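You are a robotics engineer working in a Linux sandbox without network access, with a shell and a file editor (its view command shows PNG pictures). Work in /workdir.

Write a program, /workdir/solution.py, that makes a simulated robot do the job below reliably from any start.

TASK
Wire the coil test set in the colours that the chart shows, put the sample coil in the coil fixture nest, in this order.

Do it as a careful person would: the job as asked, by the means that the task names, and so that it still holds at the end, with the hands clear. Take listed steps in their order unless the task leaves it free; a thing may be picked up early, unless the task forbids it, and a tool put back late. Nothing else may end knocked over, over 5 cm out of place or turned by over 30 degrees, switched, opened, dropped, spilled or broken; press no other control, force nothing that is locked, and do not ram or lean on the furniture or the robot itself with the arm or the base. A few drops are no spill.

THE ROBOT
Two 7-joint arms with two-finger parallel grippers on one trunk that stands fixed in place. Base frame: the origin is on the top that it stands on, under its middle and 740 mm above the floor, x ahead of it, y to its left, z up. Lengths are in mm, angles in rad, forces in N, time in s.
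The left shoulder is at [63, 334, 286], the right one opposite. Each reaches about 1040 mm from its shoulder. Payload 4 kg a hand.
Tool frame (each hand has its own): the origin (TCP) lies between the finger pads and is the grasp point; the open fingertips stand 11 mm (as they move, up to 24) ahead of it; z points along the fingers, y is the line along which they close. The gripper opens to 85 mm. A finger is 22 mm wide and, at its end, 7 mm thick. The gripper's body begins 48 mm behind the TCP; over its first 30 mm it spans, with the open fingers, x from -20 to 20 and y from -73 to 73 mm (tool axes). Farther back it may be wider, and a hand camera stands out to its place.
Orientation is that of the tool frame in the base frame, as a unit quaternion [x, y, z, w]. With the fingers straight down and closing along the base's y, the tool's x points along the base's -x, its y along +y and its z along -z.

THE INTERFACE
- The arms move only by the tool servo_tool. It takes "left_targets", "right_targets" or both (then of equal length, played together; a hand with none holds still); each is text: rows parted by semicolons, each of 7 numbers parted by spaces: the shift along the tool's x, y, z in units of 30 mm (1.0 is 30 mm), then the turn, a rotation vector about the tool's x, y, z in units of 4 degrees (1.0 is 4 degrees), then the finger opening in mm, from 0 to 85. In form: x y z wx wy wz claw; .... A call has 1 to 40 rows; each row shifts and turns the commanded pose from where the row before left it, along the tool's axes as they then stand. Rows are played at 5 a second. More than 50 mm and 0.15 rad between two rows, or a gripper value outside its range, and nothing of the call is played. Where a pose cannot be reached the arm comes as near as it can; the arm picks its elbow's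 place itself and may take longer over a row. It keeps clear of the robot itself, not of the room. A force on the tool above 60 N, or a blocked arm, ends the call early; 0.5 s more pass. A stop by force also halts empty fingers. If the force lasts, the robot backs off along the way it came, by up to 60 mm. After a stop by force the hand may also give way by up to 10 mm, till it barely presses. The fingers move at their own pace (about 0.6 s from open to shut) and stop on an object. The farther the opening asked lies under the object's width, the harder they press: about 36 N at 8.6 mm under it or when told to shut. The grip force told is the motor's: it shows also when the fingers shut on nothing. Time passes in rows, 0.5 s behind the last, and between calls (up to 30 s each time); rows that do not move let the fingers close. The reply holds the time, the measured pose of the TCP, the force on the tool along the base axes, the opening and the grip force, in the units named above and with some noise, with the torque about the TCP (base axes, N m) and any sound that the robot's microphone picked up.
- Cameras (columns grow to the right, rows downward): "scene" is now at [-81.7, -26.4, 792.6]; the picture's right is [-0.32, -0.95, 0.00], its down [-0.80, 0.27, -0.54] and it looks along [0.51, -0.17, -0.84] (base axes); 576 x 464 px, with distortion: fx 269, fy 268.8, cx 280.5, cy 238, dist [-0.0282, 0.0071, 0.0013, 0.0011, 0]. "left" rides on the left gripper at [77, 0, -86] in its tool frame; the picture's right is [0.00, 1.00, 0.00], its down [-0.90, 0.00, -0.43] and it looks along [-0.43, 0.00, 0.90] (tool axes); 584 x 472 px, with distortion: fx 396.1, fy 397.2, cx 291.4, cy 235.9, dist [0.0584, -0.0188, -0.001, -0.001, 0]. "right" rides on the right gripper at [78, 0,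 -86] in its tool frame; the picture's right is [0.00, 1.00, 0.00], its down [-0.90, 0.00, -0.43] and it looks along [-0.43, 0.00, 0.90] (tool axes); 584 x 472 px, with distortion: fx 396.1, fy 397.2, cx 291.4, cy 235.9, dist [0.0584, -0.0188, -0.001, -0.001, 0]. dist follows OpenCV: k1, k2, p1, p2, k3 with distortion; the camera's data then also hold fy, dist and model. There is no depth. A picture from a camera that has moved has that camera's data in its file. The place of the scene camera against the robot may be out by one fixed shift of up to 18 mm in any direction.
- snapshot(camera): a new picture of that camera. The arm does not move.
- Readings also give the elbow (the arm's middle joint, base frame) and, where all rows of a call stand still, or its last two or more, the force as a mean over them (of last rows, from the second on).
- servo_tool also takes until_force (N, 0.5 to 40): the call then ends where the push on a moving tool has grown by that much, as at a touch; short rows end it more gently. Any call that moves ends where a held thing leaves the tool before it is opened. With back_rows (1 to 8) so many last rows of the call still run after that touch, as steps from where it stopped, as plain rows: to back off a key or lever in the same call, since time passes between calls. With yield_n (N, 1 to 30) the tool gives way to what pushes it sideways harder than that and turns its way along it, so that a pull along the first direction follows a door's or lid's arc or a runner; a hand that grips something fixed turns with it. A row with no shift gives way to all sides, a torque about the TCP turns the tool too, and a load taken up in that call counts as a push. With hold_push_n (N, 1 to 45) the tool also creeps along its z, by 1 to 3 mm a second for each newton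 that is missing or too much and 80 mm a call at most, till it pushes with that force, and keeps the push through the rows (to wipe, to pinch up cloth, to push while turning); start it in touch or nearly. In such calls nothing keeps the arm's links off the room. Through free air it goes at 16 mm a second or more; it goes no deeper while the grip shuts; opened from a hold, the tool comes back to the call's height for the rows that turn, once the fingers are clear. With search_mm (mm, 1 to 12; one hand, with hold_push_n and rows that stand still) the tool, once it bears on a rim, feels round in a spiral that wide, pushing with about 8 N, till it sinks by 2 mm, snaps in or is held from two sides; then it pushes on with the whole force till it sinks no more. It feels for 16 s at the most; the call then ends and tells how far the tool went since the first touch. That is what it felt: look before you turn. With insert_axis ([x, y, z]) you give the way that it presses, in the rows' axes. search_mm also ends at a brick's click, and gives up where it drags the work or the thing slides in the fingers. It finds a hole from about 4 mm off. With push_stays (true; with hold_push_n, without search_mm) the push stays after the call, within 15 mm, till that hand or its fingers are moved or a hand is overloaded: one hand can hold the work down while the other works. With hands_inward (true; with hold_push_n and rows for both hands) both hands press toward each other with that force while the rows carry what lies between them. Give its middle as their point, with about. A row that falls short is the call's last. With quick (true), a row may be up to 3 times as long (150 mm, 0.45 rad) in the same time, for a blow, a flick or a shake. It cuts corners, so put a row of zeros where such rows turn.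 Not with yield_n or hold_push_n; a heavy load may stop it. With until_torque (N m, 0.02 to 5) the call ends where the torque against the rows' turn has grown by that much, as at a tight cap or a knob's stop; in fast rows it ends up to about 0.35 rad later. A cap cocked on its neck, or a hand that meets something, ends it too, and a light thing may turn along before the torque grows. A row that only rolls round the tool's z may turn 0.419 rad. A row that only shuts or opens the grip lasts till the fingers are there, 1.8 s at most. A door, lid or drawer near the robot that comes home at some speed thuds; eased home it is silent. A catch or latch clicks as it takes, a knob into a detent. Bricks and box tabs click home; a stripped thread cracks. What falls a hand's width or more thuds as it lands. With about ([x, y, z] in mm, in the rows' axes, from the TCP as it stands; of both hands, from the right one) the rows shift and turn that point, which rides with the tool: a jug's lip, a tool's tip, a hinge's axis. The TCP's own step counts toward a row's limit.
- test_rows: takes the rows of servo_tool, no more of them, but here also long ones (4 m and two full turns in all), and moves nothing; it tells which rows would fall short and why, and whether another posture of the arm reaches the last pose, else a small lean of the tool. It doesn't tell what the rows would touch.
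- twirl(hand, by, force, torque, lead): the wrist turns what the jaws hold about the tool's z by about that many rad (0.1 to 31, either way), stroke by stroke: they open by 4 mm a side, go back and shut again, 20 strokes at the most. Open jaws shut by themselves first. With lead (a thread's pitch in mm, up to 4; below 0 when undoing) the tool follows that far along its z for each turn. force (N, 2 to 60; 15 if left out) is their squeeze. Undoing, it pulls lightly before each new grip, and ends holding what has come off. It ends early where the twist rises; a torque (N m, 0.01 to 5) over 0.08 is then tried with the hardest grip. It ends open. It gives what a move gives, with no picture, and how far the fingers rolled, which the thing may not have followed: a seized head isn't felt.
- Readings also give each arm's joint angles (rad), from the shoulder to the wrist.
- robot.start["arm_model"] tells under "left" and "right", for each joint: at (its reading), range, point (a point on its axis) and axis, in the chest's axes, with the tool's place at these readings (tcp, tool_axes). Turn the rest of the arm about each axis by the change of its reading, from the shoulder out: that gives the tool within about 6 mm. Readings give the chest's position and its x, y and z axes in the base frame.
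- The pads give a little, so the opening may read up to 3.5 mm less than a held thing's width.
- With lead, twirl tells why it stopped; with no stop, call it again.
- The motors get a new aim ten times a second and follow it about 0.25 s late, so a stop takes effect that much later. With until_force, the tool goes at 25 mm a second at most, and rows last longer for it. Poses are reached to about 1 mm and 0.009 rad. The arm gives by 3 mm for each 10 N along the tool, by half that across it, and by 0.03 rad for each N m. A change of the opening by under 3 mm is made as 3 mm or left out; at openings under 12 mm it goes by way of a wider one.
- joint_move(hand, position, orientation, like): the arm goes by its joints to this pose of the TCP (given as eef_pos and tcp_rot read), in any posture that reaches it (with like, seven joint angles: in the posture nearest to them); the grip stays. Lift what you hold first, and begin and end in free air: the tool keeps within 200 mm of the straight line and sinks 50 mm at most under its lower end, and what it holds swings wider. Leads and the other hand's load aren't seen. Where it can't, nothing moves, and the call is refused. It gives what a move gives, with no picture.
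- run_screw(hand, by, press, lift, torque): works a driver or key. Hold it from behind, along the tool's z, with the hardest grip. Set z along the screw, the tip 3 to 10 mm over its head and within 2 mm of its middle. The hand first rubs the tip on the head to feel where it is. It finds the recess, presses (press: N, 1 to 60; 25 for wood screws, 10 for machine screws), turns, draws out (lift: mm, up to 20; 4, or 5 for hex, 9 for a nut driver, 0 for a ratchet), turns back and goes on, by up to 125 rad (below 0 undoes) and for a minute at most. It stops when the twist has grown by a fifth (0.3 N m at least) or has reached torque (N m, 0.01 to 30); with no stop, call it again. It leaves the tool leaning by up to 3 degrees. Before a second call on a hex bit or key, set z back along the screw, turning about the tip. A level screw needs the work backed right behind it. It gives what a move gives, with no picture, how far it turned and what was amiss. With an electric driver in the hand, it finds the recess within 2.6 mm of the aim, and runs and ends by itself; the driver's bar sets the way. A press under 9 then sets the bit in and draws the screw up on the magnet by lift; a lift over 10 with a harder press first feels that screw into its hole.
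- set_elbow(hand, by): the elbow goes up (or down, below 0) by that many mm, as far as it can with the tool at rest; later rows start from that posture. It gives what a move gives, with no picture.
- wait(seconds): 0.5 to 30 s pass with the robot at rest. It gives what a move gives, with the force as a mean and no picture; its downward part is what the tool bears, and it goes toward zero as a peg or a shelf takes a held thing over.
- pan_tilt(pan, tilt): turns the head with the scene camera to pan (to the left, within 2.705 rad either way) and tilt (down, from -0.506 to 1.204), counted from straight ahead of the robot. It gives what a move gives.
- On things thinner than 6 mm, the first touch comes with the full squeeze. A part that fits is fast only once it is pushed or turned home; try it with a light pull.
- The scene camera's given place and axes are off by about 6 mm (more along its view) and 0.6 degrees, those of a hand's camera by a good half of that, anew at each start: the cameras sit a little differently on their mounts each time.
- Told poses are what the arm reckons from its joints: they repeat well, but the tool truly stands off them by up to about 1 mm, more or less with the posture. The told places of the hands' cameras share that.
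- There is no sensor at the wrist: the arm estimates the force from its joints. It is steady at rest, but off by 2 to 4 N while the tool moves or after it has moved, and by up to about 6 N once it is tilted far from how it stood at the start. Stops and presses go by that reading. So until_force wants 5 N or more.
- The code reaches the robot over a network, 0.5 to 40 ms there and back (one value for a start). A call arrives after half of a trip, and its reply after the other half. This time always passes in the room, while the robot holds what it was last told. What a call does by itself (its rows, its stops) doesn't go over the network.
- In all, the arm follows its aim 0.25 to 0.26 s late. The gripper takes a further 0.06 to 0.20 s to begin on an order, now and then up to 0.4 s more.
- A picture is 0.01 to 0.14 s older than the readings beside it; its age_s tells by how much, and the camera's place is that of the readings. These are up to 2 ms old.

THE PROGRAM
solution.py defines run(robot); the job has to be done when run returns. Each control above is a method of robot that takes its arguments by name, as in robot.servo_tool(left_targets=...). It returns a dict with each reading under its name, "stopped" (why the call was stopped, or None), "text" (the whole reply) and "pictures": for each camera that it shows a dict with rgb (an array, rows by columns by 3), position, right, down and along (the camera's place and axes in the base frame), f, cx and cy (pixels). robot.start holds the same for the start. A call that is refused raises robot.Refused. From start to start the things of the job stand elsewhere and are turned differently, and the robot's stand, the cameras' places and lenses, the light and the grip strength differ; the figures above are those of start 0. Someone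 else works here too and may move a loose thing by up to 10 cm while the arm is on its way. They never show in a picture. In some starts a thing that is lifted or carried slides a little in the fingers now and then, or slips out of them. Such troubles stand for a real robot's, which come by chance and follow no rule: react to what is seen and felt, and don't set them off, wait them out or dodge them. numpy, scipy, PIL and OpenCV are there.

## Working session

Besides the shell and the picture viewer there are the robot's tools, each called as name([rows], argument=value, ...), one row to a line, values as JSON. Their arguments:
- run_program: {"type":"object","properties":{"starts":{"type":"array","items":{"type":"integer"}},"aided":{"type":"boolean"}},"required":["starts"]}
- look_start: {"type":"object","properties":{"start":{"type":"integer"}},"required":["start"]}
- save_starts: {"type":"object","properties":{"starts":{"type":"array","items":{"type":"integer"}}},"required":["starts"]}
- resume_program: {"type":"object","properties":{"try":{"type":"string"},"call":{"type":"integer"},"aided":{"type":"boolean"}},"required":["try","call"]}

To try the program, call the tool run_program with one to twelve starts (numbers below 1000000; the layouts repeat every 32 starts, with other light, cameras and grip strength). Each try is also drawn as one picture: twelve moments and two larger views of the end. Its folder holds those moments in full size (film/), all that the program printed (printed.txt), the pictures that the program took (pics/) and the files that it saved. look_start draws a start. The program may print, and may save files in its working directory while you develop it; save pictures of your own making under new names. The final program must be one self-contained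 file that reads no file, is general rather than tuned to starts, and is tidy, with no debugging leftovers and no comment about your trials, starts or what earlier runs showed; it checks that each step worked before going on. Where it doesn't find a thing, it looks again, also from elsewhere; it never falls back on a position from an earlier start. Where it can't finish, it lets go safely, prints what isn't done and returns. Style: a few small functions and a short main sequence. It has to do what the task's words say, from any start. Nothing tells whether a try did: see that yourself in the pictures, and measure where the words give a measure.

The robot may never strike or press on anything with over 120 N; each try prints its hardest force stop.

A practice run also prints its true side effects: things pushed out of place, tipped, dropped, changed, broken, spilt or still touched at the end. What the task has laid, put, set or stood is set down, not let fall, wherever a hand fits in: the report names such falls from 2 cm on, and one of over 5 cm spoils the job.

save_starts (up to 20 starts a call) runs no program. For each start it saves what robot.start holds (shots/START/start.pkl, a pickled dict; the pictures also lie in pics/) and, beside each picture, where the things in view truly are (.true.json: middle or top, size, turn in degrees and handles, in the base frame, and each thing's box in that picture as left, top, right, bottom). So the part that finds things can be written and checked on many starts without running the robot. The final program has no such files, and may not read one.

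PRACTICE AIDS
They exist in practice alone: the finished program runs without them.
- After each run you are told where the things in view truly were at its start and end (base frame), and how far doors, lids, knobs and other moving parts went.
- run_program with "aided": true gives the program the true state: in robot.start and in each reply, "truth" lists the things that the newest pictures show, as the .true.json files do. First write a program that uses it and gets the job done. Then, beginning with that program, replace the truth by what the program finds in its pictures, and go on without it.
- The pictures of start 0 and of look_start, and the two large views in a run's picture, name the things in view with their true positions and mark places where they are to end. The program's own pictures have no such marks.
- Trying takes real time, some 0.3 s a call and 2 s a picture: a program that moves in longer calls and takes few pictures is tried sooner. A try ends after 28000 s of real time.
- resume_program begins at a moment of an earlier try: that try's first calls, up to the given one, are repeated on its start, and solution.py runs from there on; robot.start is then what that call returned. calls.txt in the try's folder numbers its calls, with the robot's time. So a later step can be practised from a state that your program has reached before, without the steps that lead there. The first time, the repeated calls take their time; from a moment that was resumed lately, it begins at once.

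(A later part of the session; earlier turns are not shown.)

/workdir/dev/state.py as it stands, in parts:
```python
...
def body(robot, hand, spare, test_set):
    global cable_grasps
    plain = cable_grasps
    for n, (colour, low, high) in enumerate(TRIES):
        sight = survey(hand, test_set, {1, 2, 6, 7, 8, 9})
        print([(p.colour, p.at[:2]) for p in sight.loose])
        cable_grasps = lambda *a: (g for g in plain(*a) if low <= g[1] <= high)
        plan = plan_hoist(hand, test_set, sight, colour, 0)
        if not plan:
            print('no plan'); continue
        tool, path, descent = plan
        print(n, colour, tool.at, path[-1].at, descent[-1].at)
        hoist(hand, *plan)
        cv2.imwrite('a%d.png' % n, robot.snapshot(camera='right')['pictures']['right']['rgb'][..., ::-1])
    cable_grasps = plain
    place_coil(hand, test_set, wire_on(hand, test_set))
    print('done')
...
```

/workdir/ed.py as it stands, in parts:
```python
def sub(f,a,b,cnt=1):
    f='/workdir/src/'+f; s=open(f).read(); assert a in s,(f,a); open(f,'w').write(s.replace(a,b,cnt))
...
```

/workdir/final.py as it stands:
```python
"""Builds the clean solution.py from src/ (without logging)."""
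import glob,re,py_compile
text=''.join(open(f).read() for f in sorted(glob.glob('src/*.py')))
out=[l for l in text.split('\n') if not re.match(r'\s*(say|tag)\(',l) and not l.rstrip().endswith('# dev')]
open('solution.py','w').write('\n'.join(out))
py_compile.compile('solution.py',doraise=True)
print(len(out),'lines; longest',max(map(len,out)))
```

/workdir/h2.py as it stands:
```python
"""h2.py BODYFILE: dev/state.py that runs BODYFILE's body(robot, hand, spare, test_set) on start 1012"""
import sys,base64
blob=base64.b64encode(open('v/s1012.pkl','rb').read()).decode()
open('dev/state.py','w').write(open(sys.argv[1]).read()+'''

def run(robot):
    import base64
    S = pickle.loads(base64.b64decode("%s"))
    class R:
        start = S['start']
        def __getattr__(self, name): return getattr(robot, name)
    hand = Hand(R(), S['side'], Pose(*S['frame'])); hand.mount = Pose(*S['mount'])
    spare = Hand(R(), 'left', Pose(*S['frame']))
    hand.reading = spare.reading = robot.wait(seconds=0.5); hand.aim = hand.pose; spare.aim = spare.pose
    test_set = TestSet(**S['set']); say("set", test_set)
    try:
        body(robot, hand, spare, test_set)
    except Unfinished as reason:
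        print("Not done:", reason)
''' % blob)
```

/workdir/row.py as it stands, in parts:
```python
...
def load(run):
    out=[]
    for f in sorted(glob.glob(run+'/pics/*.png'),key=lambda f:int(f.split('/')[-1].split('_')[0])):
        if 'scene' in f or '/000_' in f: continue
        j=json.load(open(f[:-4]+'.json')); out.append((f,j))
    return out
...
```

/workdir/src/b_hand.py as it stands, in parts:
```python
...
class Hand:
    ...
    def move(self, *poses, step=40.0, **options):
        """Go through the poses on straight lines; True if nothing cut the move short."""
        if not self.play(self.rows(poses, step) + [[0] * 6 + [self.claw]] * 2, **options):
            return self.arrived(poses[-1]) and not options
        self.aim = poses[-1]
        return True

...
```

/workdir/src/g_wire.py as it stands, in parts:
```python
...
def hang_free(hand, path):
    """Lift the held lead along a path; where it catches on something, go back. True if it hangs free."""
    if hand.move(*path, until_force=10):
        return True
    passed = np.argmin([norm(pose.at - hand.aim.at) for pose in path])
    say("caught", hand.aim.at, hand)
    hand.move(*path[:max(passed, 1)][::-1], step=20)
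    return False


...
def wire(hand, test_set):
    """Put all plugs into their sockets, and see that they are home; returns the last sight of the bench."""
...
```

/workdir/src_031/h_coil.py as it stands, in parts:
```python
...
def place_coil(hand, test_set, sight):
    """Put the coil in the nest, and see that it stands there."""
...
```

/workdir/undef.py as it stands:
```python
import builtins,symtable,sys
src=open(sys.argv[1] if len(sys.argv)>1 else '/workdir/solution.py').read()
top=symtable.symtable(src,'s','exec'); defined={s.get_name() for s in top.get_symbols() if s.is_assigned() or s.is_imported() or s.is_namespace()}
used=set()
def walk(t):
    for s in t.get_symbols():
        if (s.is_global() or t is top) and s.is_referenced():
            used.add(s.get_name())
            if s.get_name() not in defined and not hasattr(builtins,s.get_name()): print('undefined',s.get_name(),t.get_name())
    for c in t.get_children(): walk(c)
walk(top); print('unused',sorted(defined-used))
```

View /workdir/v/a.png

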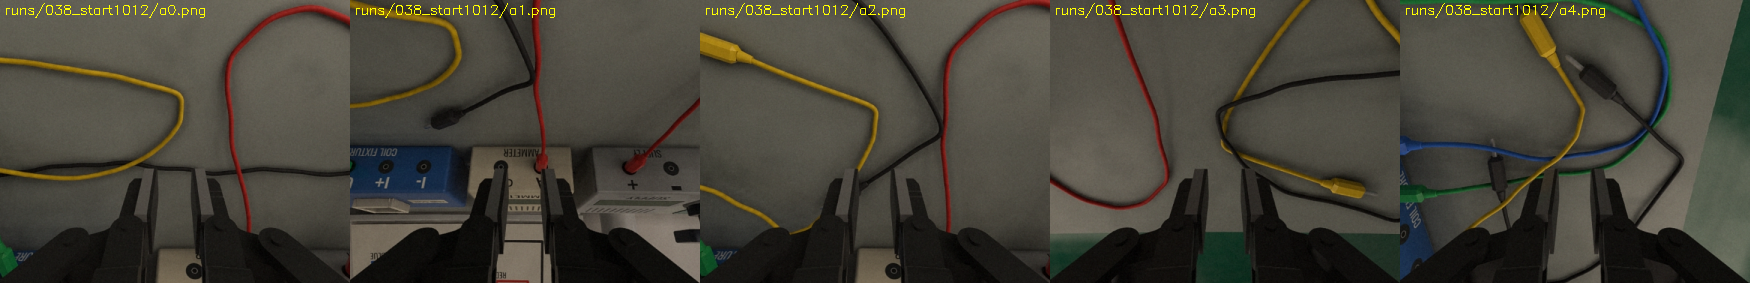

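```bash
cd /workdir; grep -n "used, home\|def wire" src/g_wire.py dev/b5.py; python3 - <<'E'
import pickle
L=pickle.load(open('runs/038_start1012/log.pkl','rb'))
for i,(n,kw,r) in enumerate(L['calls']):
    if not isinstance(r,str) and r.get('stopped') and 'changed by' not in r['stopped']: print(i,n,{k:v for k,v in kw.items() if 'targets' not in k},r['right_eef_pos'],r['right_gripper_width'],r['stopped'][:200])
E
sed -n '/^def wire/,/^    raise/p' src/g_wire.py
```

```text
src/g_wire.py:313:def wire(hand, test_set):
src/g_wire.py:316:    used, home = set(), set()  # the sockets that may hold a plug, and those where it was pushed home
src/g_wire.py:317:    used, home = set(globals().get("USED", ())), set(globals().get("USED", ()))  # dev
dev/b5.py:3:def wire_on(hand, test_set):
dev/b5.py:6:    used, home = {1, 2, 6, 7, 8, 9}, {1, 2, 6, 7, 8, 9}  # the sockets that may hold a plug, and those where it was pushed home
dev/b5.py:7:    used, home = set(globals().get("USED", ())), set(globals().get("USED", ()))  # dev
150 servo_tool {} [204.4, -198.6, 53.1] 2.4 stopped in row 5 (right hand): the force on the tool passed its limit at 70 N (the readings are from after the stop); the commanded pose is now the measured one
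183 servo_tool {} [203.6, -199.9, 46.5] 2.4 stopped in row 4 (right hand): the force on the tool passed its limit at 78 N (the readings are from after the stop); the commanded pose is now the measured one
def wire(hand, test_set):
    """Put all plugs into their sockets, and see that they are home; returns the last sight of the bench."""
    setbacks, presses = [], np.zeros(SOCKET_COUNT, int)
    used, home = set(), set()  # the sockets that may hold a plug, and those where it was pushed home
    used, home = set(globals().get("USED", ())), set(globals().get("USED", ()))  # dev
    for _ in range(60):
        tag("survey")
        sight = survey(hand, test_set, used)
        say("survey", sight, hand)
        used = set(sight.plugged)
        home &= used
        if len(home) == SOCKET_COUNT:
            tag("row")
            home -= {socket for socket in standing_out(hand, test_set) if presses[socket] < 3}
            if len(home) == SOCKET_COUNT:
                return sight
        if home != used:
            presses[list(used - home)] += 1
            used = home = home | {socket for socket in used - home if press_again(hand, test_set, sight, socket)}
            continue
        job = next_job(hand, test_set, sight, setbacks)
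        restarts = restarts_of(job.colour, setbacks)
        say("job", job.socket, job.plug, float(job.cost), "RESTART " + job.colour if job.restart else "")
        if restarts > MOST_RESTARTS:
            break
        taken, seated = do_job(hand, test_set, sight, job, restarts)
        setbacks += [job] if job.restart or not seated else []
        if taken:
            used, presses[job.socket] = used | {job.socket}, 0
            home = home | {job.socket} if seated else home - {job.socket}
    raise Unfinished(f"{SOCKET_COUNT - len(home)} plugs aren't in their sockets")
```

```bash
cd /workdir; grep -n "def hang_free" -A10 src/g_wire.py; python3 - <<'E'
from ed import *
sub('g_wire.py','''    hand.move(*path[:max(passed, 1)][::-1], step=20)
''','''    if hand.aim.at[2] > path[0].at[2]:
        hand.move(*path[:max(passed, 1)][::-1], step=20)
''')
open('dev/b6.py','w').write('''

USED = (1, 2, 6, 7, 8, 9)
def body(robot, hand, spare, test_set):
    place_coil(hand, test_set, wire(hand, test_set))
    print('done')
''')
import pickle
L=pickle.load(open('runs/038_start1012/log.pkl','rb'))
print([(i,round(r['clock'])) for i,(n,kw,r) in enumerate(L['calls'][:120]) if n=='snapshot'])
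E
python3 h2.py dev/b6.py; ./build.sh dev/log.py dev/state.py dev/run.py; sed -n 300,325p runs/038_start1012/calls.txt | tr '\n' ';'
```

```text
93:def hang_free(hand, path):
94-    """Lift the held lead along a path; where it catches on something, go back. True if it hangs free."""
95-    if hand.move(*path, until_force=10):
96-        return True
97-    passed = np.argmin([norm(pose.at - hand.aim.at) for pose in path])
98-    say("caught", hand.aim.at, hand)
99-    hand.move(*path[:max(passed, 1)][::-1], step=20)
100-    return False
101-
102-
103-def rocking(hand, aim, socket):
300 1128.1 s servo_tool;301 1153.1 s servo_tool;302 1154.1 s servo_tool;303 1156.2 s servo_tool;304 1156.2 s snapshot;305 1157.6 s servo_tool;306 1160.2 s servo_tool;307 1160.2 s snapshot;308 1163.3 s joint_move;309 1163.4 s snapshot;310 1170.5 s joint_move;311 1170.5 s snapshot;312 1177.1 s joint_move;313 1177.1 s snapshot;314 1182.7 s joint_move;315 1182.8 s snapshot;316 1190.8 s joint_move;317 1190.8 s snapshot;318 1196.1 s joint_move;319 1196.1 s snapshot;320 1207.1 s joint_move;321 1207.2 s snapshot;322 1209.8 s servo_tool;323 1209.8 s snapshot;324 1212.0 s servo_tool;325 1212.0 s snapshot;Traceback (most recent call last):
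  File "<stdin>", line 15, in <module>
KeyError: 'clock'
```

```bash
cd /workdir && ls && cat src/f_plan.py src/g_wire.py 2>/dev/null | head -700
```

```text
__pycache__
build.sh
cal0.pkl
cal0.py
cam0.py
cu.py
dev
dv.py
e1.py
e2.py
e3.py
e4.py
e5.py
e6.py
e7.py
e8.py
e9.py
ed.py
ev.py
feat.py
final.py
final_030.py
final_031.py
fitev.py
fitset.pkl
fitset.py
h1.py
h2.py
h3.py
h4.py
h5.py
hq.py
hq2.py
ins.py
kin0.py
lib0.py
mkresume.py
mont.py
pics
rc.py
row.py
rp.py
rp2.py
rp3.py
rp4.py
rp5.py
rp6.py
rp7.py
runs
said.py
sd.sh
seq.py
shots
smoke.py
solution.py
src
src_018
src_022
src_024
src_025
src_030
src_031
sstat.py
start0
t.py
t10.py
t2.py
t3.py
t4.py
t5.py
t6.py
t7.py
t8.py
t9.py
top.py
tp.py
tugs.py
ub.py
ub2.py
ub3.py
undef.py
v


# ---------------------------------------------------------------- choosing grasps

HOVER = 60 * UP  # from here the fingers come down on a thing
CARRY_Z = 88.0  # the hand carries a plug at this height
STAND_OFF = PIN_LENGTH + 9  # from this far out a plug feels for its socket
HANG_Z = 590.0  # a lead that is held at this height hangs clear of all on the bench
DROOP = 45.0  # how far a hanging lead stands out behind its plug
LAID_LENGTH = 410.0  # how far along the bench a lead reaches from a socket
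PEEL_Y = -190.0  # leads are lifted this far from the instruments
U_MIDDLE = vec(-80, -150, 0)  # a lead that is folded in two is laid here
CABLE_OPENING = 18.0
RESTART_COST = 3.5  # a grasp that costs more than this is worse than laying the lead out anew
THREADING_COST = 2.5  # for taking hold of a lead inside another's loop
PLUG_SIDE = lattice(range(-13, 14, 2), (0,), (-3, -1.5, 0, 1.5, 3))


@dataclass
class Grasp:
    cost: float
    tool: Pose = None
    opening: float = None
    held: Pose = None  # the plug in tool axes, once the fingers are shut


@cache
def sweep_points(opening, width):
    """Points on the hand, close together where the fingertips sweep as they shut on a width."""
    reach, across = tip_reach(width), np.arange(width / 2 + 2.5, opening / 2 + FINGER_THICKNESS + 1.6, 1.5)
    tips = lattice(np.arange(-12, 13, 3), np.r_[across, -across], (reach,))
    edges = lattice((-12, 12), np.r_[across, -across], (reach - 4, reach - 8, reach - 13))
    return np.vstack([tips, edges, hand_points(opening)])


def as_held(tool, plug):
    """A plug's pose in tool axes once the fingers have shut on it."""
    local = tool.inverse() @ plug.pose
    axis = local.axes[:, 0] * (1, 0, 1) / norm(local.axes[:, 0] * (1, 0, 1))
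    across = vec(0, np.sign(local.axes[1, 1]), 0)
    return Pose(local.at * (1, 0, 1), np.column_stack([axis, across, np.cross(axis, across)]))


def tool_at(plug, held, roll=0.0):
    """The tool pose that puts the held plug so, rolled about its pin."""
    return plug.pose @ Pose(np.zeros(3), turn((roll, 0, 0))) @ held.inverse()


def between(poses, count=3):
    """The poses after the first, with some more on the way from each to the next."""
    return [start.toward(end, k / count) for start, end in zip(poses, poses[1:]) for k in range(1, count + 1)]


def carry_path(start, goal):
    """Tool poses that lead from the bench up, across and down to a goal."""
    first, last = (pose.at_height(CARRY_Z) for pose in (start, goal - 40 * INWARD))
    return [first, *between([first, last], 4), goal - 12 * INWARD, goal]


def landing_spot(relief, start):
    """A free spot for the end of a lead that is laid out from a place, past the middle of the bench."""
    free, side = relief.clearance(), np.sign(WORK_MIDDLE[0] - start[0])

    def crowding(spot):
        line = spot + side * lattice(range(-70, 31, 5), (0,), (0,))
        return abs(spot[1] - WORK_MIDDLE[1]) / 8 - free[BENCH.cells(line)].mean()
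    return min((vec(start[0] + side * LAID_LENGTH, y, 0) for y in range(-90, -201, -10)), key=crowding)


def lift_places(start, far_end, threaded):
    """Where to lift a lead to, the best first: over its far part, or straight up where that is through a loop."""
    return [vec(start[0] + share * (far_end[0] - start[0]), PEEL_Y, 0)
            for share in ((0.0, 0.1, 0.2, 0.3) if threaded else (0.7, 0.5, 0.3))]


def hanging_poses(hand, held, places, low):
    """The best tool poses, with their costs, in which the held lead hangs over a place and that lead to a low pose."""
    ways, turns = [], np.radians(lattice((0, 45, -45, 90, -90, 135, -135), (0, 20, 40, 60)))
    for (rank, place), (turned, pitch) in product(enumerate(places), turns):
        heading = heading_of((low @ held).axes[:, 0]) + turned
        pose = tool_at(Plug("", place + HANG_Z * UP + DROOP * np.cos(pitch) * level(heading), heading, pitch), held)
        strain = hand.plan(low, *between([low, pose]))[0]
        ways.append((0.7 * rank + abs(pitch - 0.5) + 0.3 * abs(turned) + strain, pose))
    return sorted(ways, key=lambda way: way[0])[:14]


def hang_path(hand, held, first, places, spot, last):
    """Tool poses that lift the held lead till it hangs free over a spot, to be laid out from there to a last pose."""
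    best, nearer = (np.inf, None), np.sign(last.at[0] - spot[0]) * lattice((0, 50, 100, 150), (0,), (0,))
    for (rise, lifted), (fall, moved) in product(hanging_poses(hand, held, places, first),
                                                 hanging_poses(hand, held, spot + nearer, last)):
        if rise + fall < best[0]:
            path = [first, *between([first, lifted, moved])]
            cost = rise + fall + hand.plan(*path, *between([moved, last]))[0]
            best = (cost, path) if cost < best[0] else best
    return best[1]


def plan_insertion(hand, relief, seat, held, start):
    """The cost and the tool pose of the best way to seat a plug that is held at `start`."""
    best = np.inf, None
    for roll in np.radians([0, 12, -12, 24, -24, 30, -30, 36, -36]):
        tool = tool_at(seat, held, roll)
        if 1.5 * abs(roll) < best[0] and relief.room(tool(hand_points(24.0)), cables=False) > 1:
            cost = 1.5 * abs(roll) + hand.plan(start, *carry_path(start, tool - STAND_OFF * INWARD), tool)[0]
            best = (cost, tool) if cost < best[0] else best
    return best


def fit_fingers(relief, plug, axes, skew):
    """The best place for the fingers on a plug with the tool's axes given."""
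    best, reach = Grasp(np.inf), tip_reach(2 * PLUG_HALF_WIDTH)
    least = 2 * PLUG_HALF_WIDTH / np.cos(skew) + 2 * FINGER_HALF_WIDTH * np.tan(abs(skew))
    for (spare, narrow), along in product(((13, 0.0), (7, 0.3), (4, 1.0)), (-4, -8, 0, -12, 4, 8)):
        opening = float(round(least + spare))
        pad = Pose(plug.pose((along, 0, 0)), axes) @ Pose(vec(0, 0, 5 - reach), np.eye(3))
        rise = max(1.2 - relief.room(pad(sweep_points(opening, 2 * PLUG_HALF_WIDTH))), -1.0)
        tool = pad + rise * UP
        sides = [tool.inverse()(plug.pose(PLUG_SIDE + (0, side * PLUG_HALF_WIDTH, 0))) for side in (-1, 1)]
        cover = min(np.mean((np.abs(side[:, 0]) < FINGER_HALF_WIDTH) & (side[:, 2] < reach)) for side in sides)
        cost = narrow + 0.03 * abs(along + 4) + 12 * max(0.55 - cover, 0) ** 2 / 0.55
        if cover > 0.2 and cost < best.cost:
            best = Grasp(cost, tool, opening, as_held(tool, plug))
    return best


def attitudes():
    """Ways to hold the hand to a plug, the plainest first: cost, lean, roll, skew and flip."""
    angles = product(range(0, 51, 10), (0, 12, -12, 18, -18, 33, -33), (0, 18, -18, 35, -35))
    return sorted((0.012 * abs(lean - 10) + 0.06 * abs(roll) + 0.05 * abs(skew), *np.radians([lean, roll, skew]), flip)
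                  for lean, roll, skew in angles for flip in (False, True))


def plan_grasp(hand, relief, plug, seat=None, pull=0.0):
    """The best grasp on a plug; with a seat given, one that also leads there after a pull away from the sockets."""
    best = Grasp(np.inf)
    for prior, lean, roll, skew, flipped in attitudes():
        axes = attitude(plug.heading + skew, lean, roll, flipped)
        if prior >= best.cost or hand.plan(Pose(plug.at - 18 * axes[:, 2], axes))[0] + prior >= best.cost:
            continue
        grasp = fit_fingers(relief, plug, axes, skew)
        if grasp.cost + prior < best.cost:
            onward = (plan_insertion(hand, relief, seat, grasp.held, grasp.tool - pull * INWARD)[0] if seat
                      else hand.plan(grasp.tool + HOVER, grasp.tool)[0])
            grasp.cost += prior + onward
            best = grasp if grasp.cost < best.cost else best
    return best


def cable_grasps(hand, relief, track):
    """The best way to pinch a cable at each point of its track: cost, index, tool pose, and the cable in tool axes."""
    for k in range(10, min(len(track) - 3, 60), 2):
        heading, ways = heading_of(track[k - 2] - track[k + 2]), []
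        for lean, roll, flipped in product((0, 20, -20, 40, -40), (0, 20, -20), (False, True)):
            axes = attitude(heading, np.radians(lean), np.radians(roll), flipped)
            tips = np.vstack([finger_sections(2 * CABLE_RADIUS, side)[0] for side in (-1, 1)]) @ axes.T
            lowest = tips[tips[:, 2] < tips[:, 2].min() + 4].mean(0)
            tool = Pose(track[k] - (lowest[0], lowest[1], tips[:, 2].min() - 0.3), axes)
            if track[k, 1] > BENCH_EDGE and relief.room(tool(sweep_points(CABLE_OPENING, 8.0))) > -1.5:
                ways.append((k / 25 + abs(lean) / 40 + abs(roll) / 15 + hand.plan(tool + HOVER, tool)[0], tool))
        cost, tool = min(ways, key=lambda way: way[0], default=(np.inf, None))
        if cost < np.inf:
            yield cost, k, tool, tool.inverse() @ Plug("", track[k] + CABLE_RADIUS * UP, heading).pose


def layings(hand, relief, cable, short):
    """Ways to lay a lead that is pinched so far from its nearer end: where it lands, and where the pinch ends up.

    Held far from both ends, it trails behind the hand as a U, so that it can't arch up between the fingers.
    """
    if short < 110:
        side = 1 if cable.axes[0, 0] > 0 else -1
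        end = WORK_MIDDLE[0] + side * (230 - short)
        spot = landing_spot(relief, vec(end, 0, 0))
        return [(spot, Plug("", vec(end, spot[1], 12), heading_of((side, 0))))]
    sides = np.sign(hand.frame.inverse()(hand.foot)[0]) * lattice((1, -1), (0,), (0,))
    turns = np.copysign(np.pi / 2, cable.axes[1, 0]) * vec(1, -1)
    return [(U_MIDDLE + (out - LAID_LENGTH + 70) * side, Plug("", U_MIDDLE + out * side + 12 * UP, heading))
            for side, out, heading in product(sides, (120, 70, 160), turns)]


def plan_hoist(hand, test_set, sight, colour, skip):
    """Tool poses that pinch a lead by its cable, lift it free and lay it along the middle of the bench, or None.

    So many of the best places to pinch it are passed over as `skip` says.
    """
    relief, wired = Relief(test_set, sight, without=colour), sight.with_ends_in(2)
    ways = [(cost + THREADING_COST * test_set.under_loops(wired, track[k]), k, tool, held, track)
            for track in cable_tracks(sight, colour) for cost, k, tool, held in cable_grasps(hand, relief, track)]
    for _, k, tool, held, track in sorted(ways, key=lambda way: way[0])[min(skip, len(ways) // 2):][:15]:
        places = lift_places(track[k], track[-1], test_set.under_loops(wired, track[k]))
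        short = min(5 * k, 240)
        for spot, end in layings(hand, relief, tool @ held, short):
            last = tool_at(end, held)
            if hand.plan(last)[0] < np.inf and relief.room(last(hand_points(CABLE_OPENING))) > 0:
                descent = [last.at_height(CARRY_Z), last]
                path = hang_path(hand, held, tool.at_height(CARRY_Z), places, spot - short * UP, descent[0])
                if path:
                    return tool, path, descent
    return None


def plan_rake(hand, relief, track):
    """Tool poses for the start and the end of a stroke of the shut fingers that draws a cable off the instruments."""
    best, points = (np.inf, None), hand_points(SHUT)
    choices = product(range(8, len(track) - 8, 2), (10, 7, 5), (15, 25), (100, 50), (False, True))
    for k, behind, roll, length, flipped in choices:
        axes = attitude(0.0, 0.0, np.radians(roll), flipped)
        edge = vec(0, -np.sign(axes[1, 1]) * FINGER_THICKNESS, tip_reach(SHUT))
        start = Pose(track[k] + (0, behind, 0.3) - axes @ edge, axes)
        end, cost = start - length * INWARD, k / 20 + 10 / behind + 50 / length
        if cost < best[0] and track[k, 1] > -110 and relief.room(start(points)) > 0:
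            if min(relief.room(pose(points)) for pose in between([start, end], 20)) > -2 * CABLE_RADIUS:
                cost += hand.plan(start + HOVER, start, end)[0]
                best = (cost, (start, end)) if cost < best[0] else best
    return best[1]


# ---------------------------------------------------------------- handling plugs

# What the shut fingers read on a plug's faces, on its faces or across its corners, and on a cable.
FACE_WIDTHS, PLUG_WIDTHS, CABLE_WIDTHS = (11.0, 14.8), (11.0, 19.5), (1.0, 9.0)
PLUG_FLANKS = lattice(range(-14, 7, 2), range(-11, 12), (0,))
SEATING_PUSH, BINDING_PUSH, HARDEST_PUSH = 14.0, 27.0, 40.0
PULL = 33.0  # how far a plug is drawn to get it out of its socket


def come_down(hand, tool, opening):
    """Lower the fingers to a pose, feeling for what is under them; True if they got near it."""
    hover = tool + HOVER
    if not hand.travel(hover, hand.plan(hover, tool)[1]):
        return False
    hand.grip(opening)
    slant = UP if opening == SHUT else UP - tool.axes[2, 1] * tool.axes[:, 1]  # open fingers move along their pads
    if hand.move(tool + 26 * slant / slant[2]):
        hand.aim = hand.pose
        if not hand.move(tool, until_force=8):
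            hand.move(hand.aim + 1.5 * UP)
    return norm(hand.pose.at - tool.at) < 5


def pinch(hand, tool, opening, widths):
    """Come down on a thing and shut the fingers; True if they hold something of the right width."""
    if come_down(hand, tool, opening) and widths[0] < hand.grip(SHUT) < widths[1]:
        return True
    say("no grip", hand.pose.at - tool.at, hand)
    let_go(hand, opening)
    return False


def let_go(hand, opening):
    """Open the fingers, draw them back along themselves and lift the hand."""
    hand.grip(opening)
    clear = hand.aim - 20 * hand.aim.axes[:, 2]
    hand.move(clear, clear + 58 * UP, step=15)


def same_plug(plug, plugs):
    """The same plug as found in other pictures, or None."""
    return next((other for other in plugs if other.colour == plug.colour and norm(other.at - plug.at) < 20), None)


def draw_clear(hand, relief, plug):
    """Draw the held plug back from under what lies over its front, so that this doesn't ride along on the pin."""
    if relief.heights[BENCH.cells(plug.pose(PLUG_FRONT))].any():
        steps = (hand.aim + 2 * UP - back * level(plug.heading) for back in (10, 20, 30, 40))
        way = list(takewhile(lambda pose: relief.room(pose(hand_points(13.0))) > -2 * CABLE_RADIUS, steps))
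        say("draw clear", len(way))
        if way:
            hand.move(*way, until_force=8)


def take_plug(hand, test_set, sight, plug, seat, restarts):
    """Look at a plug from close by and take it; its pose in tool axes, or None.

    The more often its lead was laid out anew, the poorer a grasp will do.
    """
    tag("close")
    views = look_closely(hand, plug.at, level(plug.heading + np.pi / 2))
    near = make_out(views, test_set, sight.plugged)
    if same_plug(plug, near.loose) is None:
        say("not seen", plug)
        return None
    others = [same_plug(other, near.loose) or other for other in sight.loose if other is not plug]
    plug = fit_plug(views, same_plug(plug, near.loose))
    relief = Relief(test_set, Sight([plug] + others, sight.plugged, sight.coil if near.coil is None else near.coil,
                                    near.cables), plug)
    grasp = plan_grasp(hand, relief, plug, seat)
    say("grasp", plug, grasp, hand)
    crowded = relief.heights[BENCH.cells(plug.pose(PLUG_FLANKS))].any()  # a wide grip may then hold a cable as well
    widths = FACE_WIDTHS if crowded and restarts < 2 else PLUG_WIDTHS
    if grasp.cost > RESTART_COST + 1.5 * restarts + 1 or not pinch(hand, grasp.tool, grasp.opening, widths):
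        return None
    draw_clear(hand, relief, plug)
    return grasp.held


def unplug(hand, relief, plug, seat):
    """Pull a plug out of its socket, with a grasp that leads to a seat; its pose in tool axes, or None."""
    grasp = plan_grasp(hand, relief, plug, seat, PULL + 3)
    say("unplug", plug, grasp, hand)
    if grasp.cost == np.inf or not pinch(hand, grasp.tool, grasp.opening, PLUG_WIDTHS):
        return None
    hand.move(hand.aim - PULL * INWARD, step=4)
    say("unplugged", hand)
    return grasp.held


def hang_free(hand, path):
    """Lift the held lead along a path; where it catches on something, go back. True if it hangs free."""
    if hand.move(*path, until_force=10):
        return True
    passed = np.argmin([norm(pose.at - hand.aim.at) for pose in path])
    say("caught", hand.aim.at, hand)
    if hand.aim.at[2] > path[0].at[2]:
        hand.move(*path[:max(passed, 1)][::-1], step=20)
    return False


def rocking(hand, aim, socket):
    """Poses that rock the held plug about its socket, the way that it can turn between the fingers."""
    lever = hand.pose.at - socket
    turns = [turn(angle * aim.axes[:, 1]) for angle in (0.11, -0.11)]
    return [Pose(aim.at + rock @ lever - lever, rock @ aim.axes) for rock in turns]


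def press_home(hand, axes, socket, rest):
    """Push a plug whose pin is in its socket, step by step, straight and free of side loads; True if it snapped in.

    `axes` are the tool's with the plug straight, `rest` is the force that the hand read in free air.
    """
    snapped = hand.heard("snap")
    for _ in range(18):
        load, tips = hand.force - rest, hand.pose(finger_sections(hand.width, 1)[0])
        if -load[1] > (SEATING_PUSH if snapped else HARDEST_PUSH) or tips[:, 1].max() > 0:
            break
        straight = hand.aim.axes @ turn(0.7 * turn_between(hand.pose.axes, axes))
        aim = Pose(hand.aim.at + 3.5 * INWARD + load * (0.3, 0, 0.3), straight)
        moved = hand.move(*(rocking(hand, aim, socket) if -load[1] > BINDING_PUSH else []), aim, step=8)
        snapped = snapped or hand.heard("snap")
        if not moved:
            break
    say("press", snapped, _, hand.pose.at, load, hand)
    hand.move(Pose(hand.pose.at, axes))
    return snapped


def insert(hand, goal):
    """From in front of the socket, feel for it with the held plug; True once the pin is in."""
    before = hand.pose
    for search in (6, 11):
        hand.play([[0] * 6 + [SHUT]] * 10, hold_push_n=12, search_mm=search,
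                  insert_axis=(INWARD @ hand.aim.axes).tolist())
        hand.aim = hand.pose
        say("search", hand.pose.at - goal.at, hand.reading.get(f"the {hand.side} tool went since the first touch"), hand)
        if hand.heard("snap") or "sank" in (hand.reading["stopped"] or "") or hand.pose.at[1] > goal.at[1] - 8:
            return True
        hand.move(hand.aim - 18 * INWARD, before, step=10)
    return False


def lay_down(hand, relief, held):
    """Lay the held plug on a free spot near by and let go of it."""
    plug, free = hand.aim @ held, relief.clearance()
    spots = [Plug("", plug.at * (1, 1, 0) + shift, heading_of(plug.axes[:, 0]))
             for shift in lattice(range(-150, 151, 15), range(-150, 61, 15), (PLUG_HALF_WIDTH + 1,))]
    spots.sort(key=lambda spot: norm(spot.at - plug.at) / 12 - free[BENCH.cells(spot.pose(PLUG_LINE))].min())
    for tool in (tool_at(spot, held) for spot in spots[:60]):
        if relief.room(tool(hand_points(24.0))) > -4 and hand.plan(hand.aim, tool)[0] < np.inf:
            hand.move(tool.at_height(max(hand.aim.at[2], 50)), until_force=12)
            break
    hand.move(hand.aim - ((hand.aim @ held).at[2] - PLUG_HALF_WIDTH - 1) * UP, until_force=7)
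    say("laid down", (hand.aim @ held).at, hand)
    let_go(hand, 24.0)


def plug_in(hand, test_set, relief, held, socket, places):
    """Take the held plug to its socket; True if it went home.

    With places to lift it to, the whole lead is first taken up and laid out on top of the others.
    """
    _, goal = plan_insertion(hand, relief, test_set.seat(socket), held, hand.aim)
    way = goal and carry_path(hand.aim, goal - STAND_OFF * INWARD)
    if way and places:
        spot = landing_spot(relief, test_set.sockets[socket])
        path = hang_path(hand, held, way[0], places, spot, way[-3])
        say("hang", spot, path and path[3].at)
        if path:
            way = way[-3:] if hang_free(hand, path) else None
    if way:
        carried, rest = hand.move(*way, until_force=12), hand.force
        say("carried", carried, hand)
        if carried and hand.width > PLUG_WIDTHS[0] and insert(hand, goal):
            snapped = press_home(hand, goal.axes, test_set.sockets[socket], rest)
            if snapped or hand.pose.at[1] > goal.at[1] - 9:
                let_go(hand, 24.0)
                return snapped
            hand.move(hand.aim - 25 * INWARD, step=10)
    if hand.width > PLUG_WIDTHS[0]:
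        lay_down(hand, relief, held)
    else:
        let_go(hand, 24.0)
    return False


def press_again(hand, test_set, sight, socket):
    """Push home a plug that sits in its socket, from behind its shoulders if that can be done.

    Returns whether a plug was seen or felt there.
    """
    tag("again")
    views = look_closely(hand, test_set.seat(socket, 15).at, vec(1, 0, 0))
    gap = measure_gap([view.without(view.box(*test_set.cases)) for view in views], test_set, socket)
    relief = Relief(test_set, sight.unplugged(sight.plugged[socket]))
    say("again", socket, float(gap))
    for back in (23, 4):
        grasp = plan_grasp(hand, relief, test_set.seat(socket, back + (4 if gap == np.inf else gap)))
        if grasp.cost < np.inf and pinch(hand, grasp.tool, grasp.opening, (CABLE_WIDTHS[0], 20.0)):
            press_home(hand, grasp.tool.axes, test_set.sockets[socket], hand.force * INWARD)
            let_go(hand, 24.0)
            return True
    return gap < np.inf


def hoist(hand, tool, path, descent):
    """Pinch a cable, lift its lead free and lay it down again."""
    say("hoist", tool.at, path[3].at, descent[-1].at)
    if pinch(hand, tool, CABLE_OPENING, CABLE_WIDTHS):
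        if not (hang_free(hand, path) and hand.move(*descent, until_force=9)):
            hand.move(hand.aim.at_height(descent[-1].at[2]), until_force=9)
        let_go(hand, CABLE_OPENING)


def rake(hand, start, end):
    """Make a stroke over the bench with the shut fingers."""
    say("rake", start.at, end.at)
    if come_down(hand, start, SHUT):
        hand.move(end, until_force=12)
    let_go(hand, SHUT)


def lay_out_anew(hand, test_set, sight, colour, restarts):
    """Move a loose lead by its cable, or rake it off the instruments where it lies against them."""
    plan = plan_hoist(hand, test_set, sight, colour, 2 * restarts)
    if plan:
        return hoist(hand, *plan)
    strokes = (plan_rake(hand, Relief(test_set, sight, without=colour), track) for track in cable_tracks(sight, colour))
    stroke = next(filter(None, strokes), None)
    if stroke:
        rake(hand, *stroke)


# ---------------------------------------------------------------- wiring

MOST_RESTARTS = 6


@dataclass(eq=False)
class Job:
    """A plug to be taken to a socket. A restart lays a lead out anew: from its seated plug, or else by its cable."""
    cost: float
    colour: str
    plug: Plug
    socket: int
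    restart: bool = False


def restarts_of(colour, setbacks):
    return sum(job.restart and job.colour == colour for job in setbacks)


def lead_jobs(hand, test_set, sight, colour, setbacks):
    """The ways to get on with one lead, given the jobs that were restarts or failed."""
    restarts, pair = restarts_of(colour, setbacks), test_set.pair(colour)
    seated = next((sight.plugged[socket] for socket in pair if socket in sight.plugged), None)
    jobs = [Job(RESTART_COST + 1.5 * restarts, colour, seated, pair[restarts % 2], restart=True)]
    socket = next(socket for socket in pair if socket not in sight.plugged)
    failed = list(takewhile(lambda job: not job.restart, [job for job in setbacks[::-1] if job.colour == colour]))
    for plug in sight.loose:
        if plug.colour == colour:
            cost = plan_grasp(hand, Relief(test_set, sight, plug), plug, test_set.seat(socket)).cost
            cost = min(cost, 2.0 if seated else 3.0)  # what seems shut in from afar is still worth a close look
            cost += sum(1.8 for job in failed if norm(job.plug.at - plug.at) < 150)
            jobs.append(Job(cost, colour, plug, socket))
    return jobs


def urgency(sight, colour):
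    """How much it matters to take a lead early: seated plugs would shut it in, or it lies near the bench's edge."""
    lanes = [plug.at[1] for plug in sight.loose if plug.colour == colour] or [0.0]
    return np.clip(max(lanes) / 120 + 0.9, 0, 0.8) + (min(lanes) < BENCH_EDGE + 22)


def next_job(hand, test_set, sight, setbacks):
    """Finish a lead that is begun; else begin one so that the loops will shut in as few plugs as can be."""
    wired, begun = sight.with_ends_in(2), sight.with_ends_in(1)
    jobs = {colour: lead_jobs(hand, test_set, sight, colour, setbacks) for colour in begun or sight.with_ends_in(0)}

    def cost(job, earlier):
        if job.restart or begun:
            return job.cost
        return job.cost * 0.75 ** len(earlier) + THREADING_COST * test_set.under_loops([*wired, *earlier], job.plug.at)

    def trouble(order):
        return sum(min(cost(job, order[:k]) for job in jobs[colour]) + k * urgency(sight, colour)
                   for k, colour in enumerate(order))
    say("costs", {c[:3]: [round(float(job.cost), 1) for job in jobs[c][1:]] for c in jobs}, [c[:3] for c in min(permutations(jobs), key=trouble)])
    return min(jobs[min(permutations(jobs), key=trouble)[0]], key=lambda job: cost(job, ()))


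def do_job(hand, test_set, sight, job, restarts):
    """Returns whether a plug was taken to the job's socket, and whether it went home."""
    if job.plug is None:
        lay_out_anew(hand, test_set, sight, job.colour, restarts)
        return False, False
    ends = [plug.at for plug in sight.loose if plug.colour == job.colour and plug is not job.plug]
    far_end = ends[0] if ends else trace_cable(sight, job.plug)[-1]
    sight, seat = sight.unplugged(job.plug), test_set.seat(job.socket)
    relief = Relief(test_set, sight, without=job.colour)
    if job.restart:
        held, places = unplug(hand, relief, job.plug, seat), lift_places(job.plug.at, far_end, False)
    else:
        held = take_plug(hand, test_set, sight, job.plug, seat, restarts)
        threaded = test_set.under_loops(sight.with_ends_in(2), job.plug.at)
        places = lift_places(job.plug.at, far_end, threaded) if job.colour in sight.with_ends_in(0) else None
        say("threaded", threaded)
    return held is not None, held is not None and plug_in(hand, test_set, relief, held, job.socket, places)


def wire(hand, test_set):
    """Put all plugs into their sockets, and see that they are home; returns the last sight of the bench."""
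    setbacks, presses = [], np.zeros(SOCKET_COUNT, int)
    used, home = set(), set()  # the sockets that may hold a plug, and those where it was pushed home
    used, home = set(globals().get("USED", ())), set(globals().get("USED", ()))  # dev
    for _ in range(60):
        tag("survey")
        sight = survey(hand, test_set, used)
        say("survey", sight, hand)
        used = set(sight.plugged)
        home &= used
        if len(home) == SOCKET_COUNT:
            tag("row")
            home -= {socket for socket in standing_out(hand, test_set) if presses[socket] < 3}
            if len(home) == SOCKET_COUNT:
                return sight
        if home != used:
            presses[list(used - home)] += 1
            used = home = home | {socket for socket in used - home if press_again(hand, test_set, sight, socket)}
            continue
        job = next_job(hand, test_set, sight, setbacks)
        restarts = restarts_of(job.colour, setbacks)
        say("job", job.socket, job.plug, float(job.cost), "RESTART " + job.colour if job.restart else "")
        if restarts > MOST_RESTARTS:
            break
        taken, seated = do_job(hand, test_set, sight, job, restarts)
        setbacks += [job] if job.restart or not seated else []
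        if taken:
            used, presses[job.socket] = used | {job.socket}, 0
            home = home | {job.socket} if seated else home - {job.socket}
    raise Unfinished(f"{SOCKET_COUNT - len(home)} plugs aren't in their sockets")
```

```bash
cd /workdir && python3 final.py && python3 undef.py && cp solution.py final_039.py && rm -rf src_039 && cp -r src src_039 && wc solution.py && diff final_031.py final_039.py; ls runs | tail
```

```text
1837 lines; longest 120
unused ['run']
 1836 11613 90632 solution.py
1157a1158
> U_MIDDLE = vec(-80, -150, 0)  # a lead that is folded in two is laid here
1305c1306
<                 ways.append((k / 15 + abs(lean) / 40 + abs(roll) / 15 + hand.plan(tool + HOVER, tool)[0], tool))
---
>                 ways.append((k / 25 + abs(lean) / 40 + abs(roll) / 15 + hand.plan(tool + HOVER, tool)[0], tool))
1310a1312,1327
> def layings(hand, relief, cable, short):
>     """Ways to lay a lead that is pinched so far from its nearer end: where it lands, and where the pinch ends up.
> 
>     Held far from both ends, it trails behind the hand as a U, so that it can't arch up between the fingers.
>     """
>     if short < 110:
>         side = 1 if cable.axes[0, 0] > 0 else -1
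>         end = WORK_MIDDLE[0] + side * (230 - short)
>         spot = landing_spot(relief, vec(end, 0, 0))
>         return [(spot, Plug("", vec(end, spot[1], 12), heading_of((side, 0))))]
>     sides = np.sign(hand.frame.inverse()(hand.foot)[0]) * lattice((1, -1), (0,), (0,))
>     turns = np.copysign(np.pi / 2, cable.axes[1, 0]) * vec(1, -1)
>     return [(U_MIDDLE + (out - LAID_LENGTH + 70) * side, Plug("", U_MIDDLE + out * side + 12 * UP, heading))
>             for side, out, heading in product(sides, (120, 70, 160), turns)]
> 
> 
1320,1323d1336
<         side = 1 if (tool @ held).axes[0, 0] > 0 else -1
<         end = WORK_MIDDLE[0] + side * max(230 - 5 * k, 30)
<         spot = landing_spot(relief, vec(end, 0, 0))
<         last = tool_at(Plug("", vec(end, spot[1], 12), heading_of((side, 0))), held)
1325,1327c1338,1345
<         path = hang_path(hand, held, tool.at_height(CARRY_Z), places, spot, last.at_height(CARRY_Z))
<         if path and hand.plan(last)[0] < np.inf and relief.room(last(hand_points(CABLE_OPENING))) > 0:
<             return tool, path, [last.at_height(CARRY_Z), last]
---
>         short = min(5 * k, 240)
>         for spot, end in layings(hand, relief, tool @ held, short):
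>             last = tool_at(end, held)
>             if hand.plan(last)[0] < np.inf and relief.room(last(hand_points(CABLE_OPENING))) > 0:
>                 descent = [last.at_height(CARRY_Z), last]
>                 path = hang_path(hand, held, tool.at_height(CARRY_Z), places, spot - short * UP, descent[0])
>                 if path:
>                     return tool, path, descent
1435c1453,1454
<     hand.move(*path[:max(passed, 1)][::-1], step=20)
---
>     if hand.aim.at[2] > path[0].at[2]:
>         hand.move(*path[:max(passed, 1)][::-1], step=20)
031_start1020
031_start1021
031_start1022
031_start1023
033_start1012
034_start1012
035_start1012
036_start1012
037_start1012
038_start1012
```

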